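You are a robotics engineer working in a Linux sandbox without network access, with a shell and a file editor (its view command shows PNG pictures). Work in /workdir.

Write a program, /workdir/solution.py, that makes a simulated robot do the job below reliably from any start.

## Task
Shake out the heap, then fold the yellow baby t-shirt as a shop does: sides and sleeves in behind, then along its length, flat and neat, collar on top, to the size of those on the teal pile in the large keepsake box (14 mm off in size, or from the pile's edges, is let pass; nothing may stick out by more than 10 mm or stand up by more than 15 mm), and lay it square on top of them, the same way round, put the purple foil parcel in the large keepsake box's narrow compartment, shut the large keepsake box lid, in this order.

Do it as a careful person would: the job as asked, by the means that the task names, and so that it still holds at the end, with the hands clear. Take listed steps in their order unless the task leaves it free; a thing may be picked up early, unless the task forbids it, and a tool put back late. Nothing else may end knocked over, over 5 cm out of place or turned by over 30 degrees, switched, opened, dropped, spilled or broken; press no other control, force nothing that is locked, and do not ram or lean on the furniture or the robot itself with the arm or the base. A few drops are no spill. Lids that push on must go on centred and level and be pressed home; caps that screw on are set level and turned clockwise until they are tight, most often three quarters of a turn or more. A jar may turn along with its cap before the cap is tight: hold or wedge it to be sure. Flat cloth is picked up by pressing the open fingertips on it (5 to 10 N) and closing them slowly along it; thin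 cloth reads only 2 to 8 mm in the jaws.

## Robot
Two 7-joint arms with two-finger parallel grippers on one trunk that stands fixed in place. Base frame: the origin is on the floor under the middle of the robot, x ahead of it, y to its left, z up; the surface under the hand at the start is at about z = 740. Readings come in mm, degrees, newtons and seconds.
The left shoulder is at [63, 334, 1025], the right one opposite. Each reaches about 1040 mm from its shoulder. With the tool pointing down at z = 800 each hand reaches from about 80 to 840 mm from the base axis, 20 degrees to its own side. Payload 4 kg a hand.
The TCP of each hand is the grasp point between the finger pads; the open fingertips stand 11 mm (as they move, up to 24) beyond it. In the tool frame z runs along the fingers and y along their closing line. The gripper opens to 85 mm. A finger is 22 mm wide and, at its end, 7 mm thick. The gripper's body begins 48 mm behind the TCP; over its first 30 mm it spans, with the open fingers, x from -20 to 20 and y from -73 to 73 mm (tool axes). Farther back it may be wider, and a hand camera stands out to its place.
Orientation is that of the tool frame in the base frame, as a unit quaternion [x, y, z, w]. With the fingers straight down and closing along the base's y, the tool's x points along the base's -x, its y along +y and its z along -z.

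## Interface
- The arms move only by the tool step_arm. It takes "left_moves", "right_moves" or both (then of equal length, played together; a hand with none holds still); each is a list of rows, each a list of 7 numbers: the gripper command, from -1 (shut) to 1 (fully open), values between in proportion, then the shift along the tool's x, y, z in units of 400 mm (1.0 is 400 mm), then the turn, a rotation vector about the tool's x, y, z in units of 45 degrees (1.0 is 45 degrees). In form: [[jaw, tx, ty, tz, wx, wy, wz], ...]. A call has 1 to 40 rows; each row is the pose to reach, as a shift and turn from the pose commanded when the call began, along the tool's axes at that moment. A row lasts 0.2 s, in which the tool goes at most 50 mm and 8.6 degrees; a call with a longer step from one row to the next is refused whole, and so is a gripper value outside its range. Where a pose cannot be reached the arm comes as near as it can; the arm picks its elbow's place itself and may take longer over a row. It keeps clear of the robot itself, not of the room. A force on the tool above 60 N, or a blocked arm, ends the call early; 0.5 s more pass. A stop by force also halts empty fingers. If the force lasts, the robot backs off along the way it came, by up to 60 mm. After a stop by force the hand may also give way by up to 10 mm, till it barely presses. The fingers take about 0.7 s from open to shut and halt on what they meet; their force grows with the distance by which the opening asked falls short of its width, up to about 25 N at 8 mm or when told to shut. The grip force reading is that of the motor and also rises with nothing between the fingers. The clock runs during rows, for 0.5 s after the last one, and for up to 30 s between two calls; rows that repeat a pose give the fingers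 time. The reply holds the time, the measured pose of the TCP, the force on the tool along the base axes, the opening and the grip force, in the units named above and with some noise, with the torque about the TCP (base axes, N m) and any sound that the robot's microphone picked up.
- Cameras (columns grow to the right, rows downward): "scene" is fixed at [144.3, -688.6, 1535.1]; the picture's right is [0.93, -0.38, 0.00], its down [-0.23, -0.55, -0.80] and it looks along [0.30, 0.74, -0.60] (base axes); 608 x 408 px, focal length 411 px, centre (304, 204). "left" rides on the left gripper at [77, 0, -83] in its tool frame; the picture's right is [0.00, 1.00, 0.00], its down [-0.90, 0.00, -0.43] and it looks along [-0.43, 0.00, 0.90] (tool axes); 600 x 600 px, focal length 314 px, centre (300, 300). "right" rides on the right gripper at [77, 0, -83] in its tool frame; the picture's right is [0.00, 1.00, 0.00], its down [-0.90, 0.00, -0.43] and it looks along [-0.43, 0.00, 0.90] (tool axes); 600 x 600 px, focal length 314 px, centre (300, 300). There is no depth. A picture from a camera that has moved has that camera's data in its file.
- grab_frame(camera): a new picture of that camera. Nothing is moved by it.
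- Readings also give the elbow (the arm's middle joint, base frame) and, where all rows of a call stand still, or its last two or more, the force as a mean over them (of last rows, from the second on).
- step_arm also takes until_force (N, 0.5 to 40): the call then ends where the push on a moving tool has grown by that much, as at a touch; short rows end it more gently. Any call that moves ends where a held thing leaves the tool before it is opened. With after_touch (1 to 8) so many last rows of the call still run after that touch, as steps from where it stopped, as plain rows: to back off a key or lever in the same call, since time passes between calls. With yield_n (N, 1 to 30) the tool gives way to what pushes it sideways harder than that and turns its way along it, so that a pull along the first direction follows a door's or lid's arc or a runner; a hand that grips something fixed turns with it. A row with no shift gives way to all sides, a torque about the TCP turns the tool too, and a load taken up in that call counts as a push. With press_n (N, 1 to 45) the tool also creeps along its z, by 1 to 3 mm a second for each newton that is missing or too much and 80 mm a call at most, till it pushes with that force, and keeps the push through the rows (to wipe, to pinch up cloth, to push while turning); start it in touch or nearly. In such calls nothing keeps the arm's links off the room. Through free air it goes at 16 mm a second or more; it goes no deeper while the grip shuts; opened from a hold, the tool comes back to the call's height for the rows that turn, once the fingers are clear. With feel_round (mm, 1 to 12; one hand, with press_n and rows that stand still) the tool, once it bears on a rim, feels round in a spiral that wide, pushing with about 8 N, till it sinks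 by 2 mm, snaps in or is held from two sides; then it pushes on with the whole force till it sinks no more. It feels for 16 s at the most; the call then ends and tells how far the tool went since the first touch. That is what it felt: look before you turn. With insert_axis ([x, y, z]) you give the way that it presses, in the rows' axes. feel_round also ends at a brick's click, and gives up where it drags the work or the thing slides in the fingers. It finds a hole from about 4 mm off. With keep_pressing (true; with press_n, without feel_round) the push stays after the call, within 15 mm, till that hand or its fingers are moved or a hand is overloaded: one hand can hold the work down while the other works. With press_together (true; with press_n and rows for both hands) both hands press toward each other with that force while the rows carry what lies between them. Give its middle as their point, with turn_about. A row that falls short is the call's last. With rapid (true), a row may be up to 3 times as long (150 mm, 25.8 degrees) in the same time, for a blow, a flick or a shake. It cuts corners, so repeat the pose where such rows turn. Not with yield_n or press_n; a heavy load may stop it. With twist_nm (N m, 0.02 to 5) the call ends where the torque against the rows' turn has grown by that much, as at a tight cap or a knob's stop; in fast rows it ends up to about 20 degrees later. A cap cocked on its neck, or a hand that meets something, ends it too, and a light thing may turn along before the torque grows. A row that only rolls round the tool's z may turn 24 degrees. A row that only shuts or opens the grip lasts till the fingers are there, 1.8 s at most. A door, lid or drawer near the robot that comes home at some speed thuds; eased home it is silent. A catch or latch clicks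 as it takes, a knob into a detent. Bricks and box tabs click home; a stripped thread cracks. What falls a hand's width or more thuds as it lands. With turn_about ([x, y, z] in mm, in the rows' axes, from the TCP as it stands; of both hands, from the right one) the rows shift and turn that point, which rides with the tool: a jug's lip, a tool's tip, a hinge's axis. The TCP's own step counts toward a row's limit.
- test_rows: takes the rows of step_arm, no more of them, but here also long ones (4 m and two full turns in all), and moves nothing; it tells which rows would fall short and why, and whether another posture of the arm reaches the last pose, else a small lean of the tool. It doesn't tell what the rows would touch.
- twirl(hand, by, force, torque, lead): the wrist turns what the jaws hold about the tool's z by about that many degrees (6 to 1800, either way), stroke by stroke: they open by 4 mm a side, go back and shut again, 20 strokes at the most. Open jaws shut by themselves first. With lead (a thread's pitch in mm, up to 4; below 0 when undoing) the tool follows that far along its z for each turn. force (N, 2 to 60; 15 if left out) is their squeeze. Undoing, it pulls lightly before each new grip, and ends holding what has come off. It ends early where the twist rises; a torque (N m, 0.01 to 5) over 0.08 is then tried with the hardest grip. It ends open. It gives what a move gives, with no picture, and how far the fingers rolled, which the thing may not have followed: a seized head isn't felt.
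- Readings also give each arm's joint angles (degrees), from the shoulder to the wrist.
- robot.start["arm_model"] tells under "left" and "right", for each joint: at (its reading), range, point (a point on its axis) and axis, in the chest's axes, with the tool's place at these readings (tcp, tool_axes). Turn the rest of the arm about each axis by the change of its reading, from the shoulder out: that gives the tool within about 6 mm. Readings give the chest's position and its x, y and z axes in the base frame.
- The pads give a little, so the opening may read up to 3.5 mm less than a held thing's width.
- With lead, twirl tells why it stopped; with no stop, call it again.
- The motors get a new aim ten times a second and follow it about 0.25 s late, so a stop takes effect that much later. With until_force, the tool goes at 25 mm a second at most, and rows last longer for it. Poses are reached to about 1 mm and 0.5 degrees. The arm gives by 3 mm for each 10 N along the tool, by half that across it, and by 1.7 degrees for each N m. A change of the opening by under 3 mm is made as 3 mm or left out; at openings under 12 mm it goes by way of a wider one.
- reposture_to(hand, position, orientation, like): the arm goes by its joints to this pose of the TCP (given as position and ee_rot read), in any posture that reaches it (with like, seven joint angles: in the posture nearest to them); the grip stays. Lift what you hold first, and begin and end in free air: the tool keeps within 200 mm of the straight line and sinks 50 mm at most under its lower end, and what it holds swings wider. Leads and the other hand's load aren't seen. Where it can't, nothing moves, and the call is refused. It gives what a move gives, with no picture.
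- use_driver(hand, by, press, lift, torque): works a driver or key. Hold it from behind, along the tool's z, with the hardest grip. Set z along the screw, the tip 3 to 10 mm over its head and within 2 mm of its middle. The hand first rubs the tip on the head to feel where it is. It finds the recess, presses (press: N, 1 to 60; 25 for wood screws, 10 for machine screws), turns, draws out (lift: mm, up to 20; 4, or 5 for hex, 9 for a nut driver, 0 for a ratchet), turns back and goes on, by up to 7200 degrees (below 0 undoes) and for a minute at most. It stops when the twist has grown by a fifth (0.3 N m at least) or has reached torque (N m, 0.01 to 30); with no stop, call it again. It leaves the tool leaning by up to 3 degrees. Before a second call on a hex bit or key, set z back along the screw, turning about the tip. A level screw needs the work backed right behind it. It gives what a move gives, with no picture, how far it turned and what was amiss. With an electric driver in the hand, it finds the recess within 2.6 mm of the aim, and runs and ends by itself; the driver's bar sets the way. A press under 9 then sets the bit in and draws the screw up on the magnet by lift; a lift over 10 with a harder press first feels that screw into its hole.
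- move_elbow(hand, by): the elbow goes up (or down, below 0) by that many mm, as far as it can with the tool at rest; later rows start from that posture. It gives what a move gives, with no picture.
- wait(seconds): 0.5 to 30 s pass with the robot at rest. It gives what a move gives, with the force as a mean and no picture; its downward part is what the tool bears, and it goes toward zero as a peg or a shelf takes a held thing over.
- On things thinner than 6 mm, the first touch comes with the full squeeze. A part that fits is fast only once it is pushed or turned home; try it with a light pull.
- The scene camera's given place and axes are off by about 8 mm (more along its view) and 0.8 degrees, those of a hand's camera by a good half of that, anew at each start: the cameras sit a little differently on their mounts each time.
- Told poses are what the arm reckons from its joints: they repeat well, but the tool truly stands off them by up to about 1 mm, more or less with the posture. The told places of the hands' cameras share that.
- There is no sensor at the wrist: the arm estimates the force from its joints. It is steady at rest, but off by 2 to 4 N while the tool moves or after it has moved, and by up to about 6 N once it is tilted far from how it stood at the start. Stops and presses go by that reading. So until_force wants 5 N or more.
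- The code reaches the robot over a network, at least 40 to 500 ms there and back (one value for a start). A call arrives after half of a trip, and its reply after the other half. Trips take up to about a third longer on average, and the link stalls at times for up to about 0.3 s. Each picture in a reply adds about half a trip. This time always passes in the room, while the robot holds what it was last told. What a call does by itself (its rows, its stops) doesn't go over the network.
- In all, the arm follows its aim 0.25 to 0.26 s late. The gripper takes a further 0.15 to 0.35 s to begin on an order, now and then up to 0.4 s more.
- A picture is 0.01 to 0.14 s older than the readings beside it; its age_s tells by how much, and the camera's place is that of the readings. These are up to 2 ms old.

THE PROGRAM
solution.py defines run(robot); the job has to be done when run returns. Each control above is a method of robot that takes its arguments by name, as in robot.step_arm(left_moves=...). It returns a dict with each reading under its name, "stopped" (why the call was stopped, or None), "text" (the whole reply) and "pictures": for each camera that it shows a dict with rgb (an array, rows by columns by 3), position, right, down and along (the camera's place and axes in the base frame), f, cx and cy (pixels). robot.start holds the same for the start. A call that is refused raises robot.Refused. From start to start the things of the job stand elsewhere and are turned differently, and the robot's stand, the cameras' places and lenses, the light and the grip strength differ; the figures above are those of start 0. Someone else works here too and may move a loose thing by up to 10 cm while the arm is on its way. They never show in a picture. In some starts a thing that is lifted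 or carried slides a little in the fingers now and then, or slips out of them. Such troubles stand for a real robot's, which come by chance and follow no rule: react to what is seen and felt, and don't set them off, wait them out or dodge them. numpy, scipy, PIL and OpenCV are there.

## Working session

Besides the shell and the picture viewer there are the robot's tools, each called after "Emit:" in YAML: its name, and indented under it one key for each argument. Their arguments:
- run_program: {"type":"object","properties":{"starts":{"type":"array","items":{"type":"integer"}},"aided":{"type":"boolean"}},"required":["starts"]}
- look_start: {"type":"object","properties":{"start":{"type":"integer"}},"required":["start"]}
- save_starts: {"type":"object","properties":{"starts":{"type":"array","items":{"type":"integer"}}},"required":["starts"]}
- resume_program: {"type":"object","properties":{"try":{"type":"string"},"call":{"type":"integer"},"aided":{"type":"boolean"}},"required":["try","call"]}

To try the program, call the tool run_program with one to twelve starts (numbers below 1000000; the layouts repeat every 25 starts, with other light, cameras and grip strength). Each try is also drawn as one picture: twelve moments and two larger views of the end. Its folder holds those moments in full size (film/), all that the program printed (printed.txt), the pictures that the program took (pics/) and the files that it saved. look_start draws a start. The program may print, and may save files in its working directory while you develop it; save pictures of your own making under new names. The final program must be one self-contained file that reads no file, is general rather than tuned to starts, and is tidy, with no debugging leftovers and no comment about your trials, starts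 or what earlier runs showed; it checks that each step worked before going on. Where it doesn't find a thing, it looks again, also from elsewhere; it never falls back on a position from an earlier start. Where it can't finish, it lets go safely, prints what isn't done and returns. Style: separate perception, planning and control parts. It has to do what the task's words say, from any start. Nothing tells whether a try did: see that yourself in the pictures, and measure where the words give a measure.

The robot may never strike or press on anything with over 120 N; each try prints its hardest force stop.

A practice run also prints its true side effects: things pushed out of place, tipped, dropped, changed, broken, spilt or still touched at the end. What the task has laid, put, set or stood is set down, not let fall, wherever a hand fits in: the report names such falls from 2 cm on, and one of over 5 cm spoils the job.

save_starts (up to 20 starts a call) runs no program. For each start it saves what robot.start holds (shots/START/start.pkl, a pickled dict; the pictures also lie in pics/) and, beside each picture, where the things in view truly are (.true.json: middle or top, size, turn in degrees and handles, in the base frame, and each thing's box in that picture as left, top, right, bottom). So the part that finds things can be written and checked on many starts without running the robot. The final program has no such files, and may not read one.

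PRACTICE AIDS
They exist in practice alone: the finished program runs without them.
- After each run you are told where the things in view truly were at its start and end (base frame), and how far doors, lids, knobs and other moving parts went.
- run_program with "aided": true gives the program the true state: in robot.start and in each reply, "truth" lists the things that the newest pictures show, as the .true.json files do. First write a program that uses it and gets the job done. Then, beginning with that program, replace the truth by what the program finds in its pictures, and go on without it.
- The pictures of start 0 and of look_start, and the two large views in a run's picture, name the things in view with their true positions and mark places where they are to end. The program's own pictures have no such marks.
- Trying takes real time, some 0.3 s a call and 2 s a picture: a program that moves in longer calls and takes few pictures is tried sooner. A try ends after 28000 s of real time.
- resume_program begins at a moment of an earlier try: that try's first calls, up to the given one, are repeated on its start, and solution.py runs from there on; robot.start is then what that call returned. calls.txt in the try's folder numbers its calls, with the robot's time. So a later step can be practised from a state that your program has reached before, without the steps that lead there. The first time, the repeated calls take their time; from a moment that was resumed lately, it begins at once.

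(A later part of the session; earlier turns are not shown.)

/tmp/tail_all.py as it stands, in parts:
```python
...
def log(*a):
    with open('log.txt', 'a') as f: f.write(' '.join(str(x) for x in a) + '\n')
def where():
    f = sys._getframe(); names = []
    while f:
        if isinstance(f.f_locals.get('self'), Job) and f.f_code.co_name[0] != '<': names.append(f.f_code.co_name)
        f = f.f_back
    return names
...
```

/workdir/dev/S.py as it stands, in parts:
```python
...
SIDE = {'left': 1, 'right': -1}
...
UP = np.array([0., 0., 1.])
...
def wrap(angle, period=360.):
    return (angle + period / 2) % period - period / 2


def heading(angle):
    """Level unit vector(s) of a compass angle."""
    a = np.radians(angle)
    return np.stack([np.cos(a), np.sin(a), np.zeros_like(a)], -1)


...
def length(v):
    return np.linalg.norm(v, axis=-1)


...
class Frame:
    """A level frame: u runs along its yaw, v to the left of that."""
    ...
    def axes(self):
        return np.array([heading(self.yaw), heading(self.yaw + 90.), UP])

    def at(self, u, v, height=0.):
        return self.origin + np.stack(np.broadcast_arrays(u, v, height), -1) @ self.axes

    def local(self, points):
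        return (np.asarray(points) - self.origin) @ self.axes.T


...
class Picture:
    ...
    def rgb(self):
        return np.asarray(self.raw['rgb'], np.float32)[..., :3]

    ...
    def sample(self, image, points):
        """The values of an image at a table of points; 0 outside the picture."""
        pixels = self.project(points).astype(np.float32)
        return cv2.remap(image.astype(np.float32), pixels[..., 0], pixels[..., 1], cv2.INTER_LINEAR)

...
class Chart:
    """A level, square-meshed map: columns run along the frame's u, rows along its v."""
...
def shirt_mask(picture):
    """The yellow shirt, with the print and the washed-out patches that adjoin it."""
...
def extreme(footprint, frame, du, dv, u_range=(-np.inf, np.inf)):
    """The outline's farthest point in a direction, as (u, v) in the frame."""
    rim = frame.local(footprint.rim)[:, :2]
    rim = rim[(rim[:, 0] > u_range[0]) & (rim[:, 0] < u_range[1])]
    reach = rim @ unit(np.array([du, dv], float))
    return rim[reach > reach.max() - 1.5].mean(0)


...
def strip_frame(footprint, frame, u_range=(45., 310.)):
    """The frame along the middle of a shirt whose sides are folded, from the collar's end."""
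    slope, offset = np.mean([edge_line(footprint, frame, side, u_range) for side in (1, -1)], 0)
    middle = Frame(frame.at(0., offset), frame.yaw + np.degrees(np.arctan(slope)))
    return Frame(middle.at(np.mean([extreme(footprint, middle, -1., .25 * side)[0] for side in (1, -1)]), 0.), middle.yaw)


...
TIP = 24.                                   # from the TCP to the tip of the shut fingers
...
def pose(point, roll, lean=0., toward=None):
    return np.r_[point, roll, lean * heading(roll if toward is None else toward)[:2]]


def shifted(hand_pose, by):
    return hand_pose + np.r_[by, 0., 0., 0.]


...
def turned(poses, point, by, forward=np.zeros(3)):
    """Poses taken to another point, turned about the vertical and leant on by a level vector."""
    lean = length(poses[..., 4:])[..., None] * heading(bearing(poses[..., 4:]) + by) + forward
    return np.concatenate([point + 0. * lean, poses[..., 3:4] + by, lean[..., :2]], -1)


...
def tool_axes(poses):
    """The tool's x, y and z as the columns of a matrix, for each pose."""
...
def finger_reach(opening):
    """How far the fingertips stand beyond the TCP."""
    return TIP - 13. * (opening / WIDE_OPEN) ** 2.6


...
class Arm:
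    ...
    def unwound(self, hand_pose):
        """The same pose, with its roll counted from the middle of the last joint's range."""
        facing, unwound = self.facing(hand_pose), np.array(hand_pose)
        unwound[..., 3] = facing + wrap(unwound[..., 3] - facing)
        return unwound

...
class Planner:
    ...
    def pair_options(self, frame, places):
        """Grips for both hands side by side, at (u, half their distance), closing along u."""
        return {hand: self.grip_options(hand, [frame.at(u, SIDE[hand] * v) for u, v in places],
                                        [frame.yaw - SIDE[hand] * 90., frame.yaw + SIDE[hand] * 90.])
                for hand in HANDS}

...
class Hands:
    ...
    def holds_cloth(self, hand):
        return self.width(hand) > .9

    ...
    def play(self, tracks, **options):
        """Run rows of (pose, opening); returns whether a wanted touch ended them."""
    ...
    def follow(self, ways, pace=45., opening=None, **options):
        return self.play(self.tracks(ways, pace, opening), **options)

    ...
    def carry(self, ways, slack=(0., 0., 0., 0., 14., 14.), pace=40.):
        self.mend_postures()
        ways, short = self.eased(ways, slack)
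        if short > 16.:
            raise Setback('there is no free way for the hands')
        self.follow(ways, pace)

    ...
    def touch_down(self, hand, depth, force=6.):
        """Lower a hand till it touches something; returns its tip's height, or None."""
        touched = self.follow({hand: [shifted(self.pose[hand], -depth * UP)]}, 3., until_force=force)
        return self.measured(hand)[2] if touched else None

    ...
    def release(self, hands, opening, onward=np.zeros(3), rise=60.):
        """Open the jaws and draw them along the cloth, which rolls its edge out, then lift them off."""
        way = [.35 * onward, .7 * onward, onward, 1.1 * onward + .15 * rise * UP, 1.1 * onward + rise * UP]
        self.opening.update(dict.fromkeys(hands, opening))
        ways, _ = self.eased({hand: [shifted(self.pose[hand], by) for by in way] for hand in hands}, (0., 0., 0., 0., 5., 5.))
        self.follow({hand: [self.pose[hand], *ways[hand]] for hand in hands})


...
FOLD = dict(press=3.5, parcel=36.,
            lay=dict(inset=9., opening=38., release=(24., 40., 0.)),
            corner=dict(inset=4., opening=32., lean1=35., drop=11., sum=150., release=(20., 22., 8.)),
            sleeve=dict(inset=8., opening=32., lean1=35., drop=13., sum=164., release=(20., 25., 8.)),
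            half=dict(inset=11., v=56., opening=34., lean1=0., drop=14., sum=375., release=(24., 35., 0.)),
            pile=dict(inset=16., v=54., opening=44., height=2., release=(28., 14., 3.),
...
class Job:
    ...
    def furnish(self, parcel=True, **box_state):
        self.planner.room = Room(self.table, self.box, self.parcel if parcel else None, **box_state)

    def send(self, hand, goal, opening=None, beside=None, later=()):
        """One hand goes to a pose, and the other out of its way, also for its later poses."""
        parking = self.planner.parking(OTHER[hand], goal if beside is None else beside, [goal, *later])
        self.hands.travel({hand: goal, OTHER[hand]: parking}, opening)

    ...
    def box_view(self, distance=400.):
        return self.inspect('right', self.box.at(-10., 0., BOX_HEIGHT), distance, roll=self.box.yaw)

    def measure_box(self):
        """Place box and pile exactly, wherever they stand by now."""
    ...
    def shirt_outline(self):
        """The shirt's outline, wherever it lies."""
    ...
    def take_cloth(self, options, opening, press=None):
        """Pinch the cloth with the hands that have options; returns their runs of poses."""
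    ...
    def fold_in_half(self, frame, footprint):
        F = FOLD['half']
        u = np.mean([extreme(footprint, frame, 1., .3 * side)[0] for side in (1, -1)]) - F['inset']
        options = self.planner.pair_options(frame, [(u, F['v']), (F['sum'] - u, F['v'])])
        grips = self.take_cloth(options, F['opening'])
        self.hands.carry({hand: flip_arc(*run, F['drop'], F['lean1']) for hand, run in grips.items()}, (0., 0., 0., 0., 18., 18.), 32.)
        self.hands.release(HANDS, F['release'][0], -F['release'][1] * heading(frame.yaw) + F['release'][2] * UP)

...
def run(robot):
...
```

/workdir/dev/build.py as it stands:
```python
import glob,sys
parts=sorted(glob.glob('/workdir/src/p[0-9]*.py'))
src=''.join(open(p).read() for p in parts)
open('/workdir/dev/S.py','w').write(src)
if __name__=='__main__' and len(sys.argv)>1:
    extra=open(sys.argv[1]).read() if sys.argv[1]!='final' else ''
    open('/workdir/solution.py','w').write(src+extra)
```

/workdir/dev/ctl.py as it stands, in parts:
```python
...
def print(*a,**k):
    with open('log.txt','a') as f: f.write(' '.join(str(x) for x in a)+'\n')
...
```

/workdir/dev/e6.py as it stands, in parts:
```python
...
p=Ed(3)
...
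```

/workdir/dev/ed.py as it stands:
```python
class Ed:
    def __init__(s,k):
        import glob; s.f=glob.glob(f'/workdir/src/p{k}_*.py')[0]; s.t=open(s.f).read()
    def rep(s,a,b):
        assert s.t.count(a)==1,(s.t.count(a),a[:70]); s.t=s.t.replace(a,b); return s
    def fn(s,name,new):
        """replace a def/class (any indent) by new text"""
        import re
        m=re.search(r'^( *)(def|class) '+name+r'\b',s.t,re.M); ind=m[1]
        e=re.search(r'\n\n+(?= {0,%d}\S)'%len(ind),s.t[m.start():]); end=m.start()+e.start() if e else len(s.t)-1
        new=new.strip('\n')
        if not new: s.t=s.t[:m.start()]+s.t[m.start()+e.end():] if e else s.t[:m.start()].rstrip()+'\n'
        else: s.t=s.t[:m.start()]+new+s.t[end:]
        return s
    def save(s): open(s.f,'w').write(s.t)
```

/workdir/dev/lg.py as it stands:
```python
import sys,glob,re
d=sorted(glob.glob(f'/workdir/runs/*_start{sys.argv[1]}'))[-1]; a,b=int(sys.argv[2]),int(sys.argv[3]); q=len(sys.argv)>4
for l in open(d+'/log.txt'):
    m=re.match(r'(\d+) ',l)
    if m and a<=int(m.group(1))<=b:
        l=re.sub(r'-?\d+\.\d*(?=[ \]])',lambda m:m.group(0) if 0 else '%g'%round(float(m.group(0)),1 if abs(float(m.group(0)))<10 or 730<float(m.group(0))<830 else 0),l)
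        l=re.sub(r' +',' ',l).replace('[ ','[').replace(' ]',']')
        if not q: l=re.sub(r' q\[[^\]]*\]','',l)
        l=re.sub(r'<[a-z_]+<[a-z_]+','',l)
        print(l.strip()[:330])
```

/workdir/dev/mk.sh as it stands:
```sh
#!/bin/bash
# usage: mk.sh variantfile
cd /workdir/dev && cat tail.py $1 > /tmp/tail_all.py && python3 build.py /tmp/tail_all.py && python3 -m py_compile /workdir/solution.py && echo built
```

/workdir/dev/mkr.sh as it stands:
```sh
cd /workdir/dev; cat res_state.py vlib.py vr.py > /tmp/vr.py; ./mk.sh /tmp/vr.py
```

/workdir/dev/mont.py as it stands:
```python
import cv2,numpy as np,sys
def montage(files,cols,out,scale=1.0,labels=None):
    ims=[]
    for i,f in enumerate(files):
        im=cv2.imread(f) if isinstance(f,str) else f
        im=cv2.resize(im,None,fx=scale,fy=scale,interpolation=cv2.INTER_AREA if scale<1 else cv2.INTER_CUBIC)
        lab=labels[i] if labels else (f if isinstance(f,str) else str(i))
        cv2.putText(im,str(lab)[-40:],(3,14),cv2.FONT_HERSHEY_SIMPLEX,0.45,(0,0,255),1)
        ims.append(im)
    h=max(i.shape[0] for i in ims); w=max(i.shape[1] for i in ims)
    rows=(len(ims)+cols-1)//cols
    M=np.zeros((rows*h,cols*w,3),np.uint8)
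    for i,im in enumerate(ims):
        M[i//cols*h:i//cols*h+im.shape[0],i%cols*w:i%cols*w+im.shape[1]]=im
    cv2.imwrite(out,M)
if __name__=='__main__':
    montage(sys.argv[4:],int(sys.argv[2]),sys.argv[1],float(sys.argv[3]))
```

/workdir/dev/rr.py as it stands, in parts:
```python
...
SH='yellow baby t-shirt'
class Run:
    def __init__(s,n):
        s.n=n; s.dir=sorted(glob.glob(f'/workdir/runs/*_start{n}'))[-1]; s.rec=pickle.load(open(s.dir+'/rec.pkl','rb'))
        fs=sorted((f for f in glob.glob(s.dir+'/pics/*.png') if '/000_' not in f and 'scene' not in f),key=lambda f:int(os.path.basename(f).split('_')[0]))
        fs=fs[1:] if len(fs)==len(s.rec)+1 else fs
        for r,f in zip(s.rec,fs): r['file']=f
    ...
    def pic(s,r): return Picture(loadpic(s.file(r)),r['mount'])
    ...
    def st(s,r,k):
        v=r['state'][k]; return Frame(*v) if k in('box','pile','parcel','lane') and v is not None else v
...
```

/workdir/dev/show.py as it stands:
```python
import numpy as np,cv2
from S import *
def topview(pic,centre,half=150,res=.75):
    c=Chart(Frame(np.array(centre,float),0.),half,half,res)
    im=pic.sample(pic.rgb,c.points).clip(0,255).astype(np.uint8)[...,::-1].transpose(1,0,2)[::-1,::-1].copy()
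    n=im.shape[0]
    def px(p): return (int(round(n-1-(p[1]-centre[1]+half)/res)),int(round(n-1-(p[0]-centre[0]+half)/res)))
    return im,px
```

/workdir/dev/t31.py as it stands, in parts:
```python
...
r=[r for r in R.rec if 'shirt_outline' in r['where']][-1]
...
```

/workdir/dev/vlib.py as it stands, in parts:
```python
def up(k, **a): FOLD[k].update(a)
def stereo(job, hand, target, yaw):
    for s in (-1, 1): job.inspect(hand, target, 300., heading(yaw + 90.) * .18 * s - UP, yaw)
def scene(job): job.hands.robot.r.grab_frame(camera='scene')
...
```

View /workdir/view/a.png

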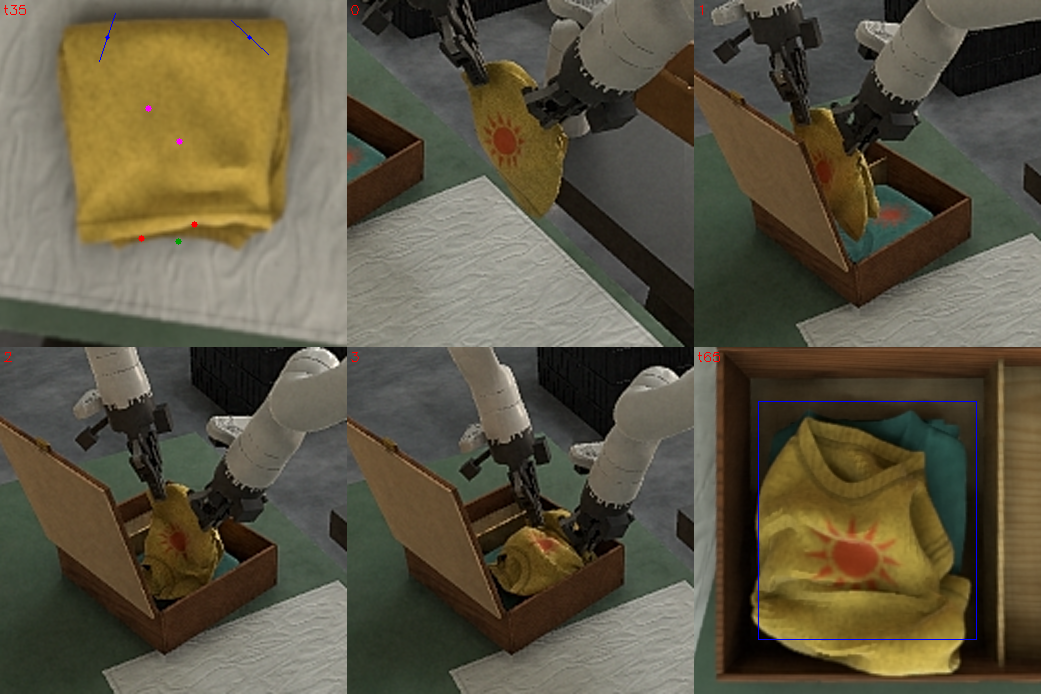

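```bash
cd /workdir/dev; python3 lg.py 3033 1 26 | cut -c1-200 | awk 'NR==1||NR>=10'; wc -l ../runs/015_start3033/calls.txt; sed -n 84,100p ../runs/015_start3033/calls.txt | tr '\n' ';'
```

```text
1 [236|2] send step 1 l[409 -49 1145 8.2 7.8 -0.1] F[-0.9 -0.8 -0.2] w85 el8 g0 r[340 -409 1171 -20 -0.2 -0.2] F[-0.2 -0.8 0.3] w85 el24 g0.1
10 [266|195] send step 7 l[410 -50 1143 7.9 7.8 -0] F[-0.5 0.4 -0.8] w85 el30 g0 r[340 -410 1170 -20 0.1 -0.2] F[-0.1 -0.2 0.2] w85 el8 g0.1
11 [266|196] inspectF PIC left
12 [272|203] take_cloth<pile_F step 18 l[481 5.6 804.7 -101 -6.3 -35] F[-3.3 -3.6 1.5] w44 el76 g0.1 r[496 -102 802.1 -35 -20 14] F[0.5 0.1 -1.9] w44 el18 g0.1
13 [273|204] take_cloth<pile_F move 0 l[481 5.7 803.8 -101 -6.3 -35] F[-3.5 -3.9 0.8] w44 el56 g0
14 [282|328] take_cloth<pile_F step 10 l[481 3.2 752.2 -101 -6.5 -35] F[-5.4 -3 13] w6.5 el72 g21 r[496 -102 746.7 -35 -21 14] F[-2.4 0.3 4.3] w8.4 el16 g18
15 [283|344] pile_F move 0 l[481 3.2 752.2 -101 -6.5 -35] F[-5.5 -3.1 13] w6.5 el72 g22
16 [286|381] pile_F step 12 l[401 -6.7 1064 -100 -6.2 -35] F[0.1 -3.1 0] w6 el25 g20 r[417 -115 1064 -35 -20 14] F[-1.7 4.2 -2.2] w8.4 el12 g18
17 [290|422] pile_F step 16 l[564 -326 977 -96 16 -30] F[0.3 -3.3 2.1] w5.3 el9 g36 r[591 -430 974 -30 -2.4 18] F[-2.9 2.8 -1.1] w7.9 el26 g17
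18 [292|442] pile_F step 5 l[483 -347 886 -96 11 -31] F[-1.6 -3.1 0.8] w5.3 el12 g36 r[509 -451 885 -30 -7 16] F[-1.9 3 -0.2] w7.9 el32 g17
19 [294|469] pile_F step 5 l[426 -362 807.6 -95 6.8 -22] F[0.3 -3.6 1.9] w5.3 el2 g36 r[452 -467 805.6 -30 -7.1 16] F[-1.1 4.4 -0.9] w7.9 el40 g18
20 [298|510] pile_F step 7 l[415 -362 898 -95 6.7 -22] F[-1.8 -1.8 1.3] w30 el2 g0 r[442 -469 898 -30 -7.2 16] F[-1.7 1.6 -1] w30 el37 g0.1
21 [302|514] send step 17 l[340 230 1170 20 -0.2 -0.2] F[-0.3 -2 -0.9] w85 el7 g0.1 r[449 -434 1107 15 7.9 -0] F[-1.2 0.7 -0.1] w85 el4 g0.2
22 [302|515] inspectF PIC right
110 ../runs/015_start3033/calls.txt
84 233.6 s grab_frame;85 235.5 s step_arm;86 235.6 s grab_frame;87 240.7 s step_arm;88 242.4 s move_elbow;89 250.7 s step_arm;90 255.4 s step_arm;91 257.9 s step_arm;92 261.9 s step_arm;93 262.2 s grab_frame;94 265.7 s step_arm;95 265.9 s grab_frame;96 271.9 s step_arm;97 273.1 s move_elbow;98 281.6 s step_arm;99 282.6 s move_elbow;100 285.7 s step_arm;
```

```bash
cd /workdir/dev; cat >> vlib.py <<'EOF'
def pile_O(self, frame, inset=25., v=45., opening=44., height=0., release=(28., 14., 3.), snap=True, lean0=0., single=None,
           steps=((-150., 255., 5.), (-80., 185., 5.), (-45., 135., 10.), (10., 88., 20.), (56., 42., 25.), (66., 22., 25.)),
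           lift=((25., 60.), (100., 160.), (130., 290.))):
    footprint = self.shirt_outline()
    top = np.mean([extreme(footprint, frame, -1., .25 * side)[0] for side in (1, -1)])
    frame = Frame(frame.at(top, 0., height), frame.yaw)
    options = self.planner.pair_options(frame, [(inset, v)])
    if single: options = {single: options[single]}
    for hand, (runs, costs) in options.items():
        laying = [turned(runs, self.pile.at(u, SIDE[hand] * v, h), wrap(self.pile.yaw - frame.yaw), lean * heading(self.pile.yaw)) for u, h, lean in steps]
        costs = costs + (wrap(runs[:, 0, 3] - frame.yaw - 90., 180.) / 10.) ** 2
        runs[:, 0, 4:] += lean0 * frame.axes[0, :2]
        options[hand] = np.concatenate([runs, *laying], 1), costs
    self.furnish(hollow=True)
    grips = self.take_cloth(options, opening)
    ways = {hand: [shifted(run[0], frame.axes.T @ (u, 0., h)) for u, h in lift] + list(run[1:]) for hand, run in grips.items()}
    n = len(lift); cuts = (0, n, n + 2, 99) if snap else (0, 99)
    for a, b in zip(cuts, cuts[1:]):
        self.hands.carry({h: w[a:b] for h, w in ways.items()}, (0., 0., 0., 8., 12., 12.), 32.)
        if snap: scene(self)
    self.hands.release(list(grips), release[0], release[1] * heading(self.pile.yaw) + release[2] * UP, 90.)
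    self.furnish(); self.box_view()
EOF
cat > vr.py <<'EOF'
def resumed(job):
    job.measure_box()
    fp = job.shirt_outline(); frame = strip_frame(fp, Frame(job.lane.at(55., 0.), job.lane.yaw), (60., 150.))
    pile_O(job, frame)
EOF
./mkr.sh
```

```text
built
```

Emit:
resume_program:
  try: "015_start3033"
  call: 93
  aided: true

```text
start 3033: the program ran to its end; ended at 311 s after 20 calls; force stops 0; side effects: none; picture: runs/016_start3033/film.png
truly, at the start (base frame, mm): yellow baby t-shirt middle [477.0, -741.0, 772.0], its own corners (two of the hem, then the upper outer ends) [[439.0, -686.0, 742.0], [455.0, -725.0, 742.0], [430.0, -822.0, 745.0], [568.0, -700.0, 741.0]], the middle of its top edge [525.0, -818.0, 749.0], 24% lying open; purple foil parcel middle [462.0, 224.0, 758.0], turned 38.0 degrees; large keepsake box's narrow compartment top [543.0, -525.0, 782.0], turned -76.0 degrees; large keepsake box lid middle [670.0, -388.0, 942.0], turned to 102.0 degrees (shut 0.0, open 102.0); folded teal t-shirt middle [507.0, -397.0, 774.0], turned -75.0 degrees; large keepsake box middle [518.0, -427.0, 782.0], turned -76.0 degrees
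truly, at the end (base frame, mm): yellow baby t-shirt middle [530.0, -385.0, 800.0], its own corners (two of the hem, then the upper outer ends) [[599.0, -342.0, 800.0], [608.0, -371.0, 809.0], [501.0, -376.0, 803.0], [530.0, -391.0, 800.0]], the middle of its top edge [590.0, -372.0, 811.0], 26% lying open; purple foil parcel middle [462.0, 224.0, 758.0], turned 38.0 degrees; large keepsake box's narrow compartment top [543.0, -525.0, 782.0], turned -76.0 degrees; large keepsake box lid middle [670.0, -388.0, 942.0], turned to 102.0 degrees (shut 0.0, open 102.0); folded teal t-shirt middle [507.0, -397.0, 774.0], turned -75.0 degrees; large keepsake box middle [518.0, -427.0, 782.0], turned -76.0 degrees; folded teal t-shirt middle [512.0, -390.0, 754.0], turned -76.0 degrees
truly, parts that move: large keepsake box lid turns from 0 (shut) to 102 (open) degrees: 102 at the start, 102 to 102 on the way, 102 at the end
```

```bash
cd /workdir/dev; python3 t31.py 3033; python3 lg.py 3033 7 26 | cut -c1-200 | head -9
```

```text
corners [[-26.0, 84.0], [-33.0, -73.0], [113.0, -56.0], [119.0, 76.0]] own [[104.0, 28.0, 15.0], [105.0, -2.0, 24.0], [0.0, 20.0, 18.0], [25.0, -2.0, 15.0]] neck [87.  1. 26.] 0.26
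7 [274|16] take_cloth<pile_O step 14 l[352 -24 800.9 -80 4.9 -25] F[-2.7 -1.8 1] w44 el78 g0.1 r[367 -114 799.8 -80 -2.6 15] F[-2.1 0.8 -1.1] w44 el3 g0
8 [276|17] take_cloth<pile_O move 0 l[351 -25 800.6 -80 4.7 -25] F[-2.7 -1.1 0.4] w44 el74 g0.1
9 [284|84] take_cloth<pile_O step 10 l[358 -26 750.8 -80 5.7 -25] F[1.5 0.5 19] w6.5 el105 g21 r[374 -114 748 -80 -1.7 15] F[2.7 3.3 18] w7.7 el23 g11
10 [288|117] pile_O move 0 l[357 -27 751.2 -80 5.5 -25] F[3.2 0.4 18] w6.5 el65 g21
11 [291|141] pile_O step 12 l[478 -1.6 1032 -80 4.7 -25] F[0 -0.5 0.2] w5.3 el186 g36 r[496 -91 1030 -80 -2.6 15] F[-1.7 1.2 -0.1] w6 el17 g5.6
12 [294|165] pile_O move 0 l[478 -1.4 1031 -80 4.8 -24] F[-0.5 -0.8 0.4] w5.3 el15 g35
13 [299|195] pile_O step 17 l[416 -371 970 -76 11 -23] F[1 -0.2 1.9] w5.3 el6 g35 r[439 -459 970 -76 0.9 16] F[-2.7 2.3 -2.2] w6 el44 g5.7
14 [303|227] pile_O step 9 l[558 -335 806.6 -76 30 -18] F[-0.2 -2.1 2.7] w5.3 el28 g35 r[580 -424 807.2 -76 20 21] F[-2.9 2 -0.2] w6 el30 g4.6
15 [306|254] pile_O step 7 l[572 -331 901 -76 30 -18] F[1.7 -2.5 0.6] w28 el18 g0 r[595 -418 899 -76 20 21] F[-2.9 2.2 -0.5] w28 el37 g0
```

View /workdir/view/a.png

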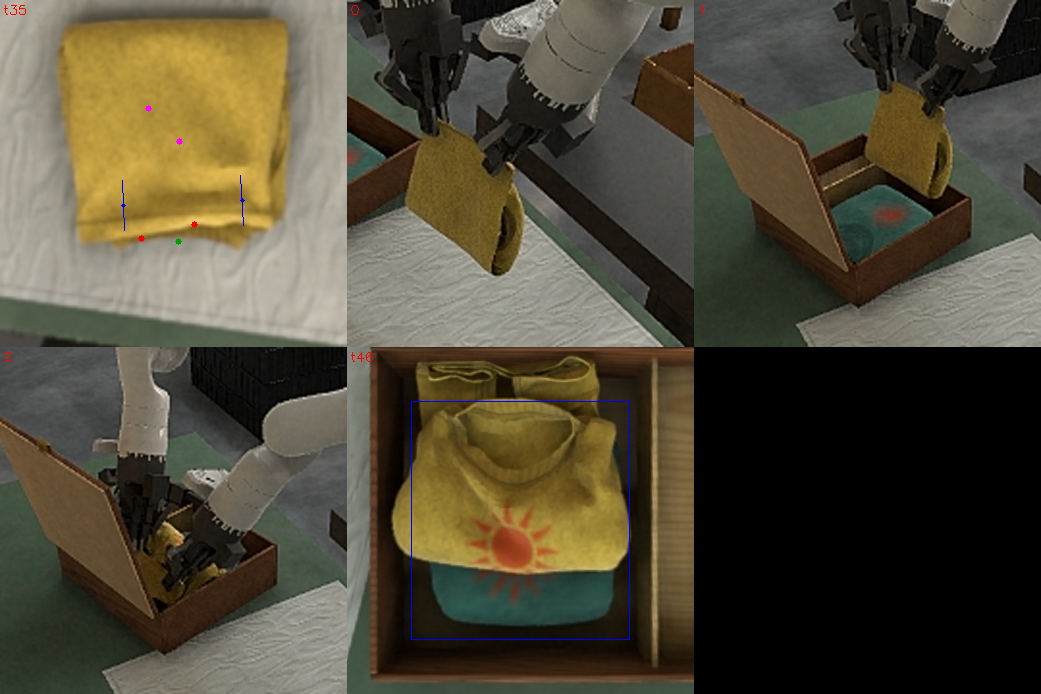

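```bash
cd /workdir/dev; cat > /tmp/e.py <<'EOF'
import sys; sys.path.insert(0,'/workdir/dev')
from ed import Ed
e=Ed(3)
e.fn('pinch','''
    def pinch(self, goals, opening=40., press=3.5, toward=None):
        """From just above the goals, press the open fingertips on the cloth and shut them along it.

        With `toward`, the finger on that side stays at the goal and the other one comes to it.
        """
        def low(goal, width, above=0.):
            corner = 11. * np.sin(np.radians(length(goal[4:])))
            along, closing = tool_axes(goal)[:, 2], tool_axes(goal)[:, 1]
            aside = 0. if toward is None else -np.sign(closing @ toward) * width / 2
            return shifted(goal, along * (TIP - finger_reach(width)) + closing * aside + (corner - press + above) * UP)

        tracks = self.tracks({hand: [low(goal, opening, 26.)] for hand, goal in goals.items()}, 40., opening)
        widths = (.68 * opening, 14., 0., 0.) if toward is None else (*np.arange(opening - 4., 11., -4.), 0., 0.)
        for hand, goal in goals.items():
            tracks[hand] += [(low(goal, opening, above), opening) for above in (14., 7., 3., 0., 0.)]
            tracks[hand] += [(low(goal, width), width) for width in widths]
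        self.play(tracks)
        return all(self.holds_cloth(hand) for hand in goals)
''')
e.save()
e=Ed(4)
e.rep("def take_cloth(self, options, opening, press=None):","def take_cloth(self, options, opening, toward=None):")
e.rep("opening, FOLD['press'] + deeper):","opening, FOLD['press'] + deeper, toward):")
e.save()
EOF
python3 /tmp/e.py
python3 - <<'EOF'
t=open('/workdir/dev/vlib.py').read()
t=t.replace("snap=True, lean0=0., single=None,","snap=True, lean0=0., single=None, anchor=False,")
t=t.replace("""    self.furnish(hollow=True)
    grips = self.take_cloth(options, opening)
    ways = {hand: [shifted(run[0], frame.axes.T @ (u, 0., h)) for u, h in lift] + list(run[1:]) for hand, run in grips.items()}
    n = len(lift); cuts = (0, n, n + 2, 99)""","""    self.furnish(hollow=True)
    grips = self.take_cloth(options, opening, frame.axes[0] if anchor else None)
    ways = {hand: [shifted(run[0], frame.axes.T @ (u, 0., h)) for u, h in lift] + list(run[1:]) for hand, run in grips.items()}
    n = len(lift); cuts = (0, n, n + 2, 99)""")
t=t.replace("release[1] * heading(self.pile.yaw) + release[2] * UP, 90.)\n    self.furnish(); self.box_view()","release[1] * heading(self.pile.yaw) + release[2] * UP, 90.)\n    self.furnish(); self.box_view()")
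open('/workdir/dev/vlib.py','w').write(t)
EOF
cat > vr.py <<'EOF'
def resumed(job):
    fp = job.shirt_outline(); frame = strip_frame(fp, Frame(job.lane.at(55., 0.), job.lane.yaw))
    up('half', sum=402., v=50.)
    job.fold_in_half(frame, fp); job.measure_box()
    pile_O(job, frame, inset=43., opening=40., anchor=True, height=4., lean0=5., release=(24., 38., 0.), snap=False,
           steps=((-140., 235., 5.), (-88., 170., 5.), (-70., 125., 10.), (-15., 80., 20.), (32., 38., 25.), (42., 18., 25.)))
    stereo(job, 'right', job.pile.at(0., 0., 20.), job.pile.yaw)
EOF
./mkr.sh
```

```text
built
```

Emit:
resume_program:
  try: "012_start3033"
  call: 84
  aided: true

```text
start 3033: the program ran to its end; ended at 296 s after 22 calls; force stops 0; side effects: none; picture: runs/017_start3033/film.png
truly, at the start (base frame, mm): yellow baby t-shirt middle [477.0, -741.0, 772.0], its own corners (two of the hem, then the upper outer ends) [[439.0, -686.0, 742.0], [455.0, -725.0, 742.0], [430.0, -822.0, 745.0], [568.0, -700.0, 741.0]], the middle of its top edge [525.0, -818.0, 749.0], 24% lying open; purple foil parcel middle [462.0, 224.0, 758.0], turned 38.0 degrees; large keepsake box's narrow compartment top [543.0, -525.0, 782.0], turned -76.0 degrees; large keepsake box lid middle [670.0, -388.0, 942.0], turned to 102.0 degrees (shut 0.0, open 102.0); folded teal t-shirt middle [507.0, -397.0, 774.0], turned -75.0 degrees; large keepsake box middle [518.0, -427.0, 782.0], turned -76.0 degrees
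truly, at the end (base frame, mm): yellow baby t-shirt middle [499.0, -398.0, 800.0], its own corners (two of the hem, then the upper outer ends) [[572.0, -359.0, 795.0], [558.0, -389.0, 796.0], [474.0, -391.0, 812.0], [490.0, -402.0, 795.0]], the middle of its top edge [578.0, -369.0, 801.0], 27% lying open; purple foil parcel middle [462.0, 224.0, 758.0], turned 38.0 degrees; large keepsake box's narrow compartment top [543.0, -525.0, 782.0], turned -76.0 degrees; large keepsake box lid middle [670.0, -388.0, 942.0], turned to 102.0 degrees (shut 0.0, open 102.0); folded teal t-shirt middle [507.0, -397.0, 774.0], turned -75.0 degrees; large keepsake box middle [518.0, -427.0, 782.0], turned -76.0 degrees; folded teal t-shirt middle [512.0, -390.0, 754.0], turned -76.0 degrees
truly, parts that move: large keepsake box lid turns from 0 (shut) to 102 (open) degrees: 102 at the start, 102 to 102 on the way, 102 at the end
```

```bash
cd /workdir/dev; python3 t31.py 3033; python3 lg.py 3033 11 26 | cut -c1-200 | head -7
```

```text
corners [[-66.0, 78.0], [-67.0, -84.0], [79.0, -62.0], [81.0, 70.0]] own [[73.0, 19.0, 10.0], [52.0, -7.0, 11.0], [-30.0, 12.0, 27.0], [-17.0, -3.0, 10.0]] neck [77.  8. 16.] 0.27
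corners [[-66.0, 78.0], [-67.0, -84.0], [79.0, -62.0], [81.0, 70.0]] own [[73.0, 19.0, 10.0], [52.0, -7.0, 11.0], [-30.0, 12.0, 27.0], [-17.0, -3.0, 10.0]] neck [77.  8. 16.] 0.27
corners [[-66.0, 78.0], [-67.0, -84.0], [79.0, -62.0], [81.0, 70.0]] own [[73.0, 19.0, 10.0], [52.0, -7.0, 11.0], [-30.0, 12.0, 27.0], [-17.0, -3.0, 10.0]] neck [77.  8. 16.] 0.27
11 [265|120] inspectO PIC left
12 [270|126] take_cloth<pile_O step 14 l[365 -22 805 -80 9 -24] F[-1.7 0.2 1.5] w40 el67 g0 r[377 -114 802.3 -80 2.4 15] F[-1 1.6 0.3] w40 el13 g0
13 [274|153] take_cloth<pile_O step 16 l[364 -24 750.8 -81 9 -24] F[-5.1 -2.8 10] w3.6 el85 g35 r[376 -113 747.3 -80 2.6 15] F[-5.7 -0.3 13] w3.6 el45 g36
14 [278|175] pile_O move 0 l[363 -24 750.8 -81 9.2 -24] F[-4.5 -1.4 11] w3.6 el37 g36
15 [286|239] pile_O step 37 l[535 -341 804.3 -76 30 -18] F[0.5 -0.7 2.8] w3.6 el71 g36 r[556 -430 802.4 -76 20 20] F[-4.3 3 0.6] w3.1 el28 g36
16 [289|265] pile_O step 7 l[575 -332 894 -76 30 -18] F[-1.4 -1.3 1.2] w24 el68 g0 r[597 -419 892 -75 20 21] F[-3.1 2 -1.2] w24 el37 g0
17 [292|270] send step 16 l[340 230 1170 20 0.3 -0.4] F[-0.8 -0.5 -1.2] w85 el6 g0.2 r[448 -433 1108 15 8.1 -0.1] F[-0.4 0.5 -0.1] w85 el6 g0
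```

View /workdir/view/a.png

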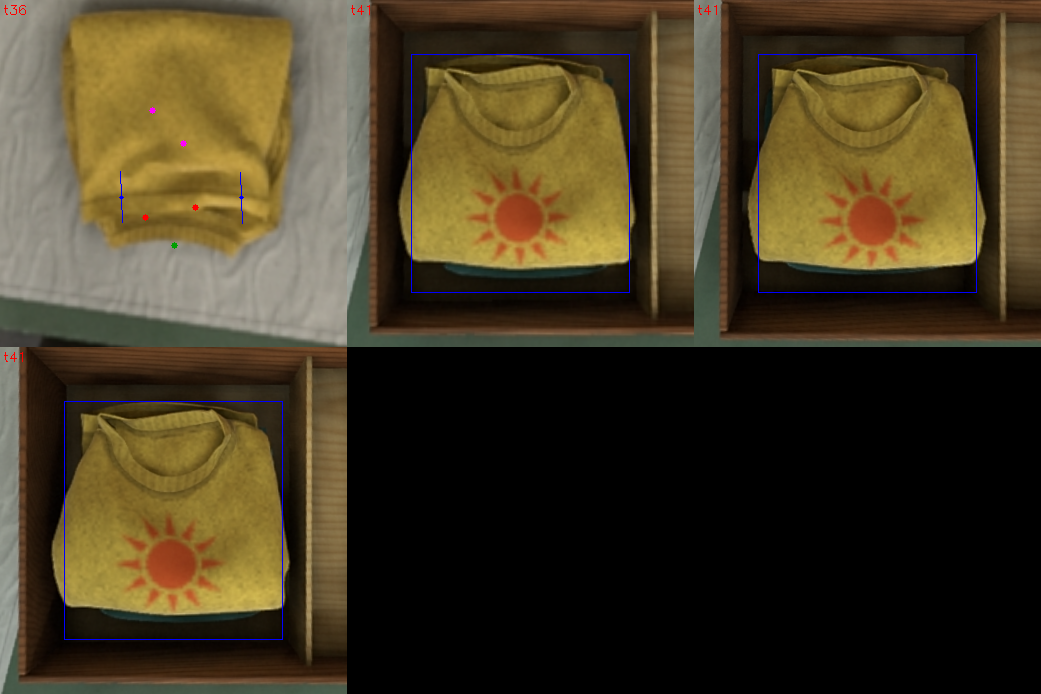

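```bash
cd /workdir/dev; cat > relief.py <<'EOF'
from rr import *
def relief(pictures,frame,half=(115,115),heights=np.arange(-8.,66.,1.5),step=1.25,win=4.):
    c=Chart(frame,*half,step); G=[np.log(p.rgb[...,:2].mean(2)+8) for p in pictures]
    G=[cv2.GaussianBlur(g,(0,0),.7)-cv2.GaussianBlur(g,(0,0),3.) for g in G]; G=[g/np.sqrt(cv2.GaussianBlur(g*g,(0,0),3.)+1e-5) for g in G]
    M=[shirt_mask(p) for p in pictures]; S=[];Y=[]
    for h in heights:
        A=[p.sample(g,c.points+h*UP) for p,g in zip(pictures,G)]
        S.append(cv2.GaussianBlur(sum(a*b for a,b in combinations(A,2)),(0,0),win)/(len(A)*(len(A)-1)/2)); Y.append(np.min([p.sample(m,c.points+h*UP) for p,m in zip(pictures,M)],0))
    S=np.array(S); Y=np.array(Y)>.5; S=np.where(Y,S,-1); k=S.argmax(0)
    return c,heights[k],S.max(0)
def draw(c,H,Q,rect=None,k=2):
    im=cv2.applyColorMap((H.clip(0,50)/50*255).astype(np.uint8),cv2.COLORMAP_JET); im[Q<.25]=0
    im=cv2.resize(im.transpose(1,0,2)[::-1,::-1].copy(),None,fx=k,fy=k,interpolation=cv2.INTER_NEAREST); m=np.array(im.shape[1::-1])/2; s=k/c.step
    if rect: cv2.rectangle(im,tuple((m-np.array([81.5,89])*s).astype(int)),tuple((m+np.array([81.5,89])*s).astype(int)),(255,255,255),1)
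    return im
def table(c,H,Q,n=16):
    for i in range(H.shape[1]-n//2,0,-n): print('%5d'%c.u[0,i],' '.join('%2d'%H[j,i] if Q[j,i]>.25 else ' .' for j in range(H.shape[0]-n//4,0,-n//2)))
if __name__=='__main__':
    R=Run(int(sys.argv[1])); rs=[r for r in R.rec if r['cam']=='right'][-2:]; P=R.st(rs[0],'pile')
    c,H,Q=relief([R.pic(r) for r in rs],P); table(c,H,Q,12); cv2.imwrite('/workdir/view/a.png',draw(c,H,Q,True))
EOF
python3 relief.py 3033
```

```text
  107  .  .  .  .  .  .  .  .  .  .  .  .  .  .  .  .  .  .  .  .  .  .  .  .  .  .  .  .  .  .  .
   92  .  .  .  .  .  .  .  .  .  .  .  . 13 16  . 29  .  .  .  .  .  .  .  .  .  .  . 13 19  .  .
   77  .  .  .  .  .  5 10  .  .  .  . 32 32 32 32 35 37 46  .  . 13  .  .  5  .  .  .  . 19  .  .
   62  .  .  .  .  .  . 11 16 16 17 17 14 37 31 29 29 31 31 31 26 26  . 16 10  8  .  .  . 19  .  .
   47  .  .  .  .  .  .  . 20 20 20 20 17 11 11 13 14 14 19 23 25 23 19 17 17 14 11  .  . 19  .  .
   32  .  .  .  .  . 19 20 26 28 26 16 14 -6 -8 37 37 20 22 22 22 20 22 22  .  . 14  .  . 19  .  .
   17  .  .  .  .  . 23 29 31 32 32 29 28 -8 22 38 31 26 25 23 23 23 26 26  .  . 16  .  . 19  .  .
    2  .  .  .  . 20  . 34 37 38 38 38 32 26 26 25 25 25 23 23 25 26 29 31 31  . 17 13  . 19  .  .
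  -12  .  .  .  . 23  . 37 38 38 40 40 38 37 35 34 28 26 28 29 29 31 32 32 34  .  . 17  . 17  .  .
  -27  .  .  . 23 25  . 38 38 40 40 40 40 38 38 37  . 31 31 34 34 34 35 37 35 34  . 23  . 17  .  .
  -42  .  .  .  . 22  . 34 37 38 37 38 38 37 35 34 41 40 37 37 37 37 37 35 35 32 29 26  . 19  .  .
  -57  .  .  .  . 17 25 35 40 38 47 49 49 35 34 34 35 34 34 35 35 35 38 38 35 31 23 20  . 17  .  .
  -72  .  .  .  .  .  .  .  .  .  .  0  4  8 11  . 14 13 13 11  .  .  .  .  .  .  .  .  . 19 17 25
  -87  .  .  .  .  .  .  .  .  .  .  .  .  .  .  .  .  .  .  .  .  .  .  .  .  .  .  .  . 19 17 31
 -102  .  .  .  .  .  .  .  .  .  .  .  .  .  .  .  .  .  .  .  .  .  .  .  .  .  .  .  . 19  .  .
```

```bash
cd /workdir/dev; cat >> vlib.py <<'EOF'
def pat(job, frame, spots, force=14., opening=60., hand='right', top=55., roll=0.):
    job.furnish(hollow=True)
    job.send(hand, pose(frame.at(*spots[0], top + 30.), frame.yaw + roll), opening)
    for u, v in spots:
        at = job.planner.arms[hand].unwound(pose(frame.at(u, v, top), frame.yaw + roll))
        job.hands.follow({hand: [shifted(at, -25. * UP)] if 0 else [at]}); job.hands.follow({hand: [shifted(at, (25. - top) * UP)]}, 15.)
        job.hands.touch_down(hand, 32., force); job.hands.follow({hand: [at]})
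    job.hands.follow({hand: [shifted(at, 40. * UP)]}); job.furnish()
EOF
cat > vr.py <<'EOF'
def resumed(job):
    job.measure_box(); P = job.pile
    pat(job, P, [(-52., 32.), (-52., -32.)]); stereo(job, 'right', P.at(0., 0., 20.), P.yaw)
    pat(job, P, [(-64., 20.), (-64., -20.), (-20., 30.), (-20., -30.), (70., 0.)], 30.); stereo(job, 'right', P.at(0., 0., 20.), P.yaw)
EOF
python3 - <<'EOF'
import re
t=open('/workdir/dev/vr.py').read().replace("job.measure_box(); P = job.pile","P = job.pile")
open('/workdir/dev/vr.py','w').write(t)
EOF
./mkr.sh
```

```text
built
```

Emit:
resume_program:
  try: "017_start3033"
  call: 102
  aided: true

```text
start 3033: the program ran to its end; ended at 320 s after 19 calls; force stops 0; side effects: none; picture: runs/018_start3033/film.png
truly, at the start (base frame, mm): yellow baby t-shirt middle [477.0, -741.0, 772.0], its own corners (two of the hem, then the upper outer ends) [[439.0, -686.0, 742.0], [455.0, -725.0, 742.0], [430.0, -822.0, 745.0], [568.0, -700.0, 741.0]], the middle of its top edge [525.0, -818.0, 749.0], 24% lying open; purple foil parcel middle [462.0, 224.0, 758.0], turned 38.0 degrees; large keepsake box's narrow compartment top [543.0, -525.0, 782.0], turned -76.0 degrees; large keepsake box lid middle [670.0, -388.0, 942.0], turned to 102.0 degrees (shut 0.0, open 102.0); folded teal t-shirt middle [507.0, -397.0, 774.0], turned -75.0 degrees; large keepsake box middle [518.0, -427.0, 782.0], turned -76.0 degrees
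truly, at the end (base frame, mm): yellow baby t-shirt middle [481.0, -384.0, 797.0], its own corners (two of the hem, then the upper outer ends) [[545.0, -327.0, 795.0], [541.0, -367.0, 795.0], [460.0, -382.0, 809.0], [480.0, -388.0, 795.0]], the middle of its top edge [558.0, -349.0, 795.0], 25% lying open; purple foil parcel middle [462.0, 224.0, 758.0], turned 38.0 degrees; large keepsake box's narrow compartment top [543.0, -525.0, 782.0], turned -76.0 degrees; large keepsake box lid middle [670.0, -388.0, 942.0], turned to 102.0 degrees (shut 0.0, open 102.0); folded teal t-shirt middle [520.0, -403.0, 774.0], turned -73.0 degrees; large keepsake box middle [518.0, -427.0, 782.0], turned -76.0 degrees; folded teal t-shirt middle [519.0, -393.0, 754.0], turned -75.0 degrees
truly, parts that move: large keepsake box lid turns from 0 (shut) to 102 (open) degrees: 102 at the start, 102 to 102 on the way, 102 at the end
FAILED Setback('a move ended early: stopped in row 2 (right hand): the held thing left the tool; the comman
```

```bash
cd /workdir/dev; python3 t31.py 3033 2>&1 | tail -1;  python3 lg.py 3033 1 46 | grep touch | cut -c1-130; cat > t32.py <<'EOF'
from relief import *
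R=Run(int(sys.argv[1])); rs=[r for r in R.rec if r['cam']=='right' and 'box_view' not in r['where']]; ims=[];labs=[]
for a,b in zip(rs[::2],rs[1::2]):
    P=R.st(a,'pile'); c,H,Q=relief([R.pic(a),R.pic(b)],P); T=a['truth'][SH]
    print('corners',P.local(np.array(T['corners']))[:,:2].round().tolist(),'neck',P.local(np.array(T['neck'])).round())
    c2=Chart(Frame(P.origin+18*UP,P.yaw),115,115,.625); p=R.pic(a)
    im=p.sample(p.rgb,c2.points).clip(0,255).astype(np.uint8)[...,::-1].transpose(1,0,2)[::-1,::-1].copy()
    ims+=[im,draw(c,H,Q,True)]; labs+=['t%d'%(T['top_z']-784),'']
montage(ims,4,'/workdir/view/a.png',1,labs)
EOF
python3 t32.py 3033
```

```text
IndexError: list index out of range
corners [[-68.0, 76.0], [-71.0, -83.0], [79.0, -62.0], [81.0, 70.0]] neck [75.  7. 12.]
```

View /workdir/view/a.png

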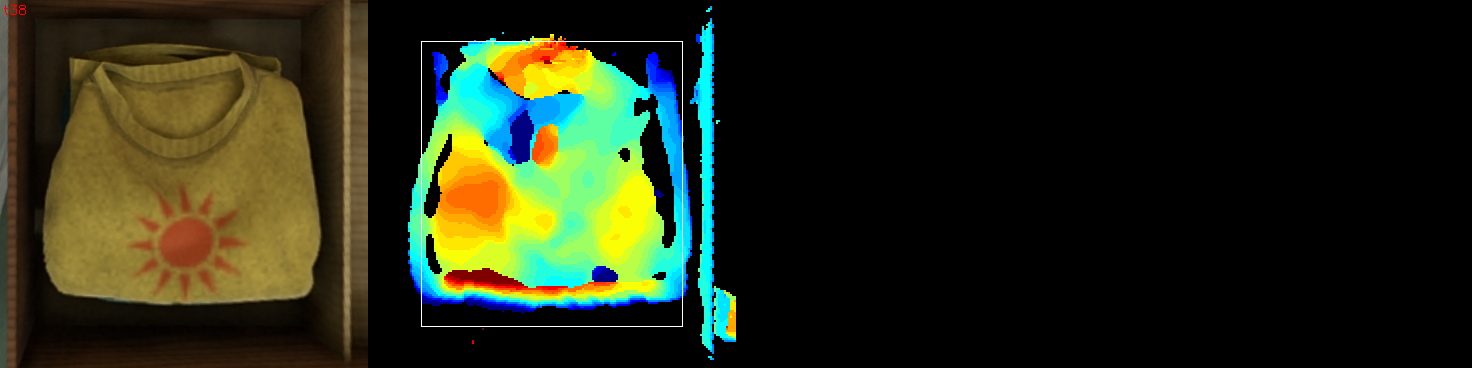

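```bash
cd /workdir/dev; python3 lg.py 3033 1 46 | cut -c1-160 | sed -n '4,5p;8,9p;15,20p'; sed -i "s/    def __init__(s,n):/    def __init__(s,n,k='*'):/; s#/workdir/runs/\*_start{n}'))\[-1\]#/workdir/runs/{k}_start{n}'))[-1]#" rr.py; cat > t33.py <<'EOF'
from relief import *
ims=[];labs=[]
for n in map(int,sys.argv[2:]):
    R=Run(n,sys.argv[1]); rs=[r for r in R.rec if r['where'][:2]==['inspect','half']][:2]
    a,b=rs; L=R.st(a,'lane'); F=Frame(L.at(230,0),L.yaw); c,H,Q=relief([R.pic(a),R.pic(b)],F,(200,110))
    c2=Chart(Frame(F.origin+10*UP,F.yaw),200,110,.8333); p=R.pic(a)
    im=p.sample(p.rgb,c2.points).clip(0,255).astype(np.uint8)[...,::-1].transpose(1,0,2)[::-1,::-1].copy()
    ims+=[im,cv2.resize(draw(c,H,Q),im.shape[1::-1])]; labs+=['%d t%d'%(n,a['truth'][SH]['top_z']-740),'']
montage(ims,6,'/workdir/view/a.png',1,labs)
EOF
python3 t33.py 012 3033 3003 3135
```

```text
4 [300|32] step 11 r[447 -377 788.3 14 0.1 0.2] F[-2.1 -0.4 5.2] w60 el8 g0.6 STOP stopped in row 11 (right hand): the force on the tool changed by as much as w
5 [301|41] step 2 r[447 -377 838 14 -0.1 -0.1] F[-1.2 -1 -1.3] w60 el9 g0
8 [306|70] step 11 r[464 -440 788.7 14 0.2 -0.8] F[-2.1 0.9 5.5] w60 el10 g1.2 STOP stopped in row 11 (right hand): the force on the tool changed by as much as 
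9 [307|77] step 2 r[463 -439 838 15 -0.5 0.1] F[-0.1 0.2 -0.1] w60 el8 g0.1
15 [313|86] send step 3 l[340 231 1171 20 -0.2 0.1] F[-1 -1.1 -0.7] w60 el4 g0 r[438 -392 868 14 -0.4 0.5] F[-0.7 -0.1 0.6] w60 el9 g0.1
16 [314|87] step 1 r[438 -392 838 14 -0.3 0.5] F[-0.3 0.1 0.9] w60 el10 g0.1
17 [315|90] step 2 r[438 -392 807.7 14 -0.4 0.5] F[-0.1 0.1 0.3] w60 el10 g0
18 [319|159] step 11 r[433 -386 784.1 15 -0.9 1.5] F[-10 7.3 21] w62 el14 g8.1
19 [320|182] step 2 r[438 -391 838 14 -0.5 0.4] F[-0.7 0.9 0.6] w59 el9 g0 STOP stopped in row 2 (right hand): the held thing left the tool; the commanded pose 
```

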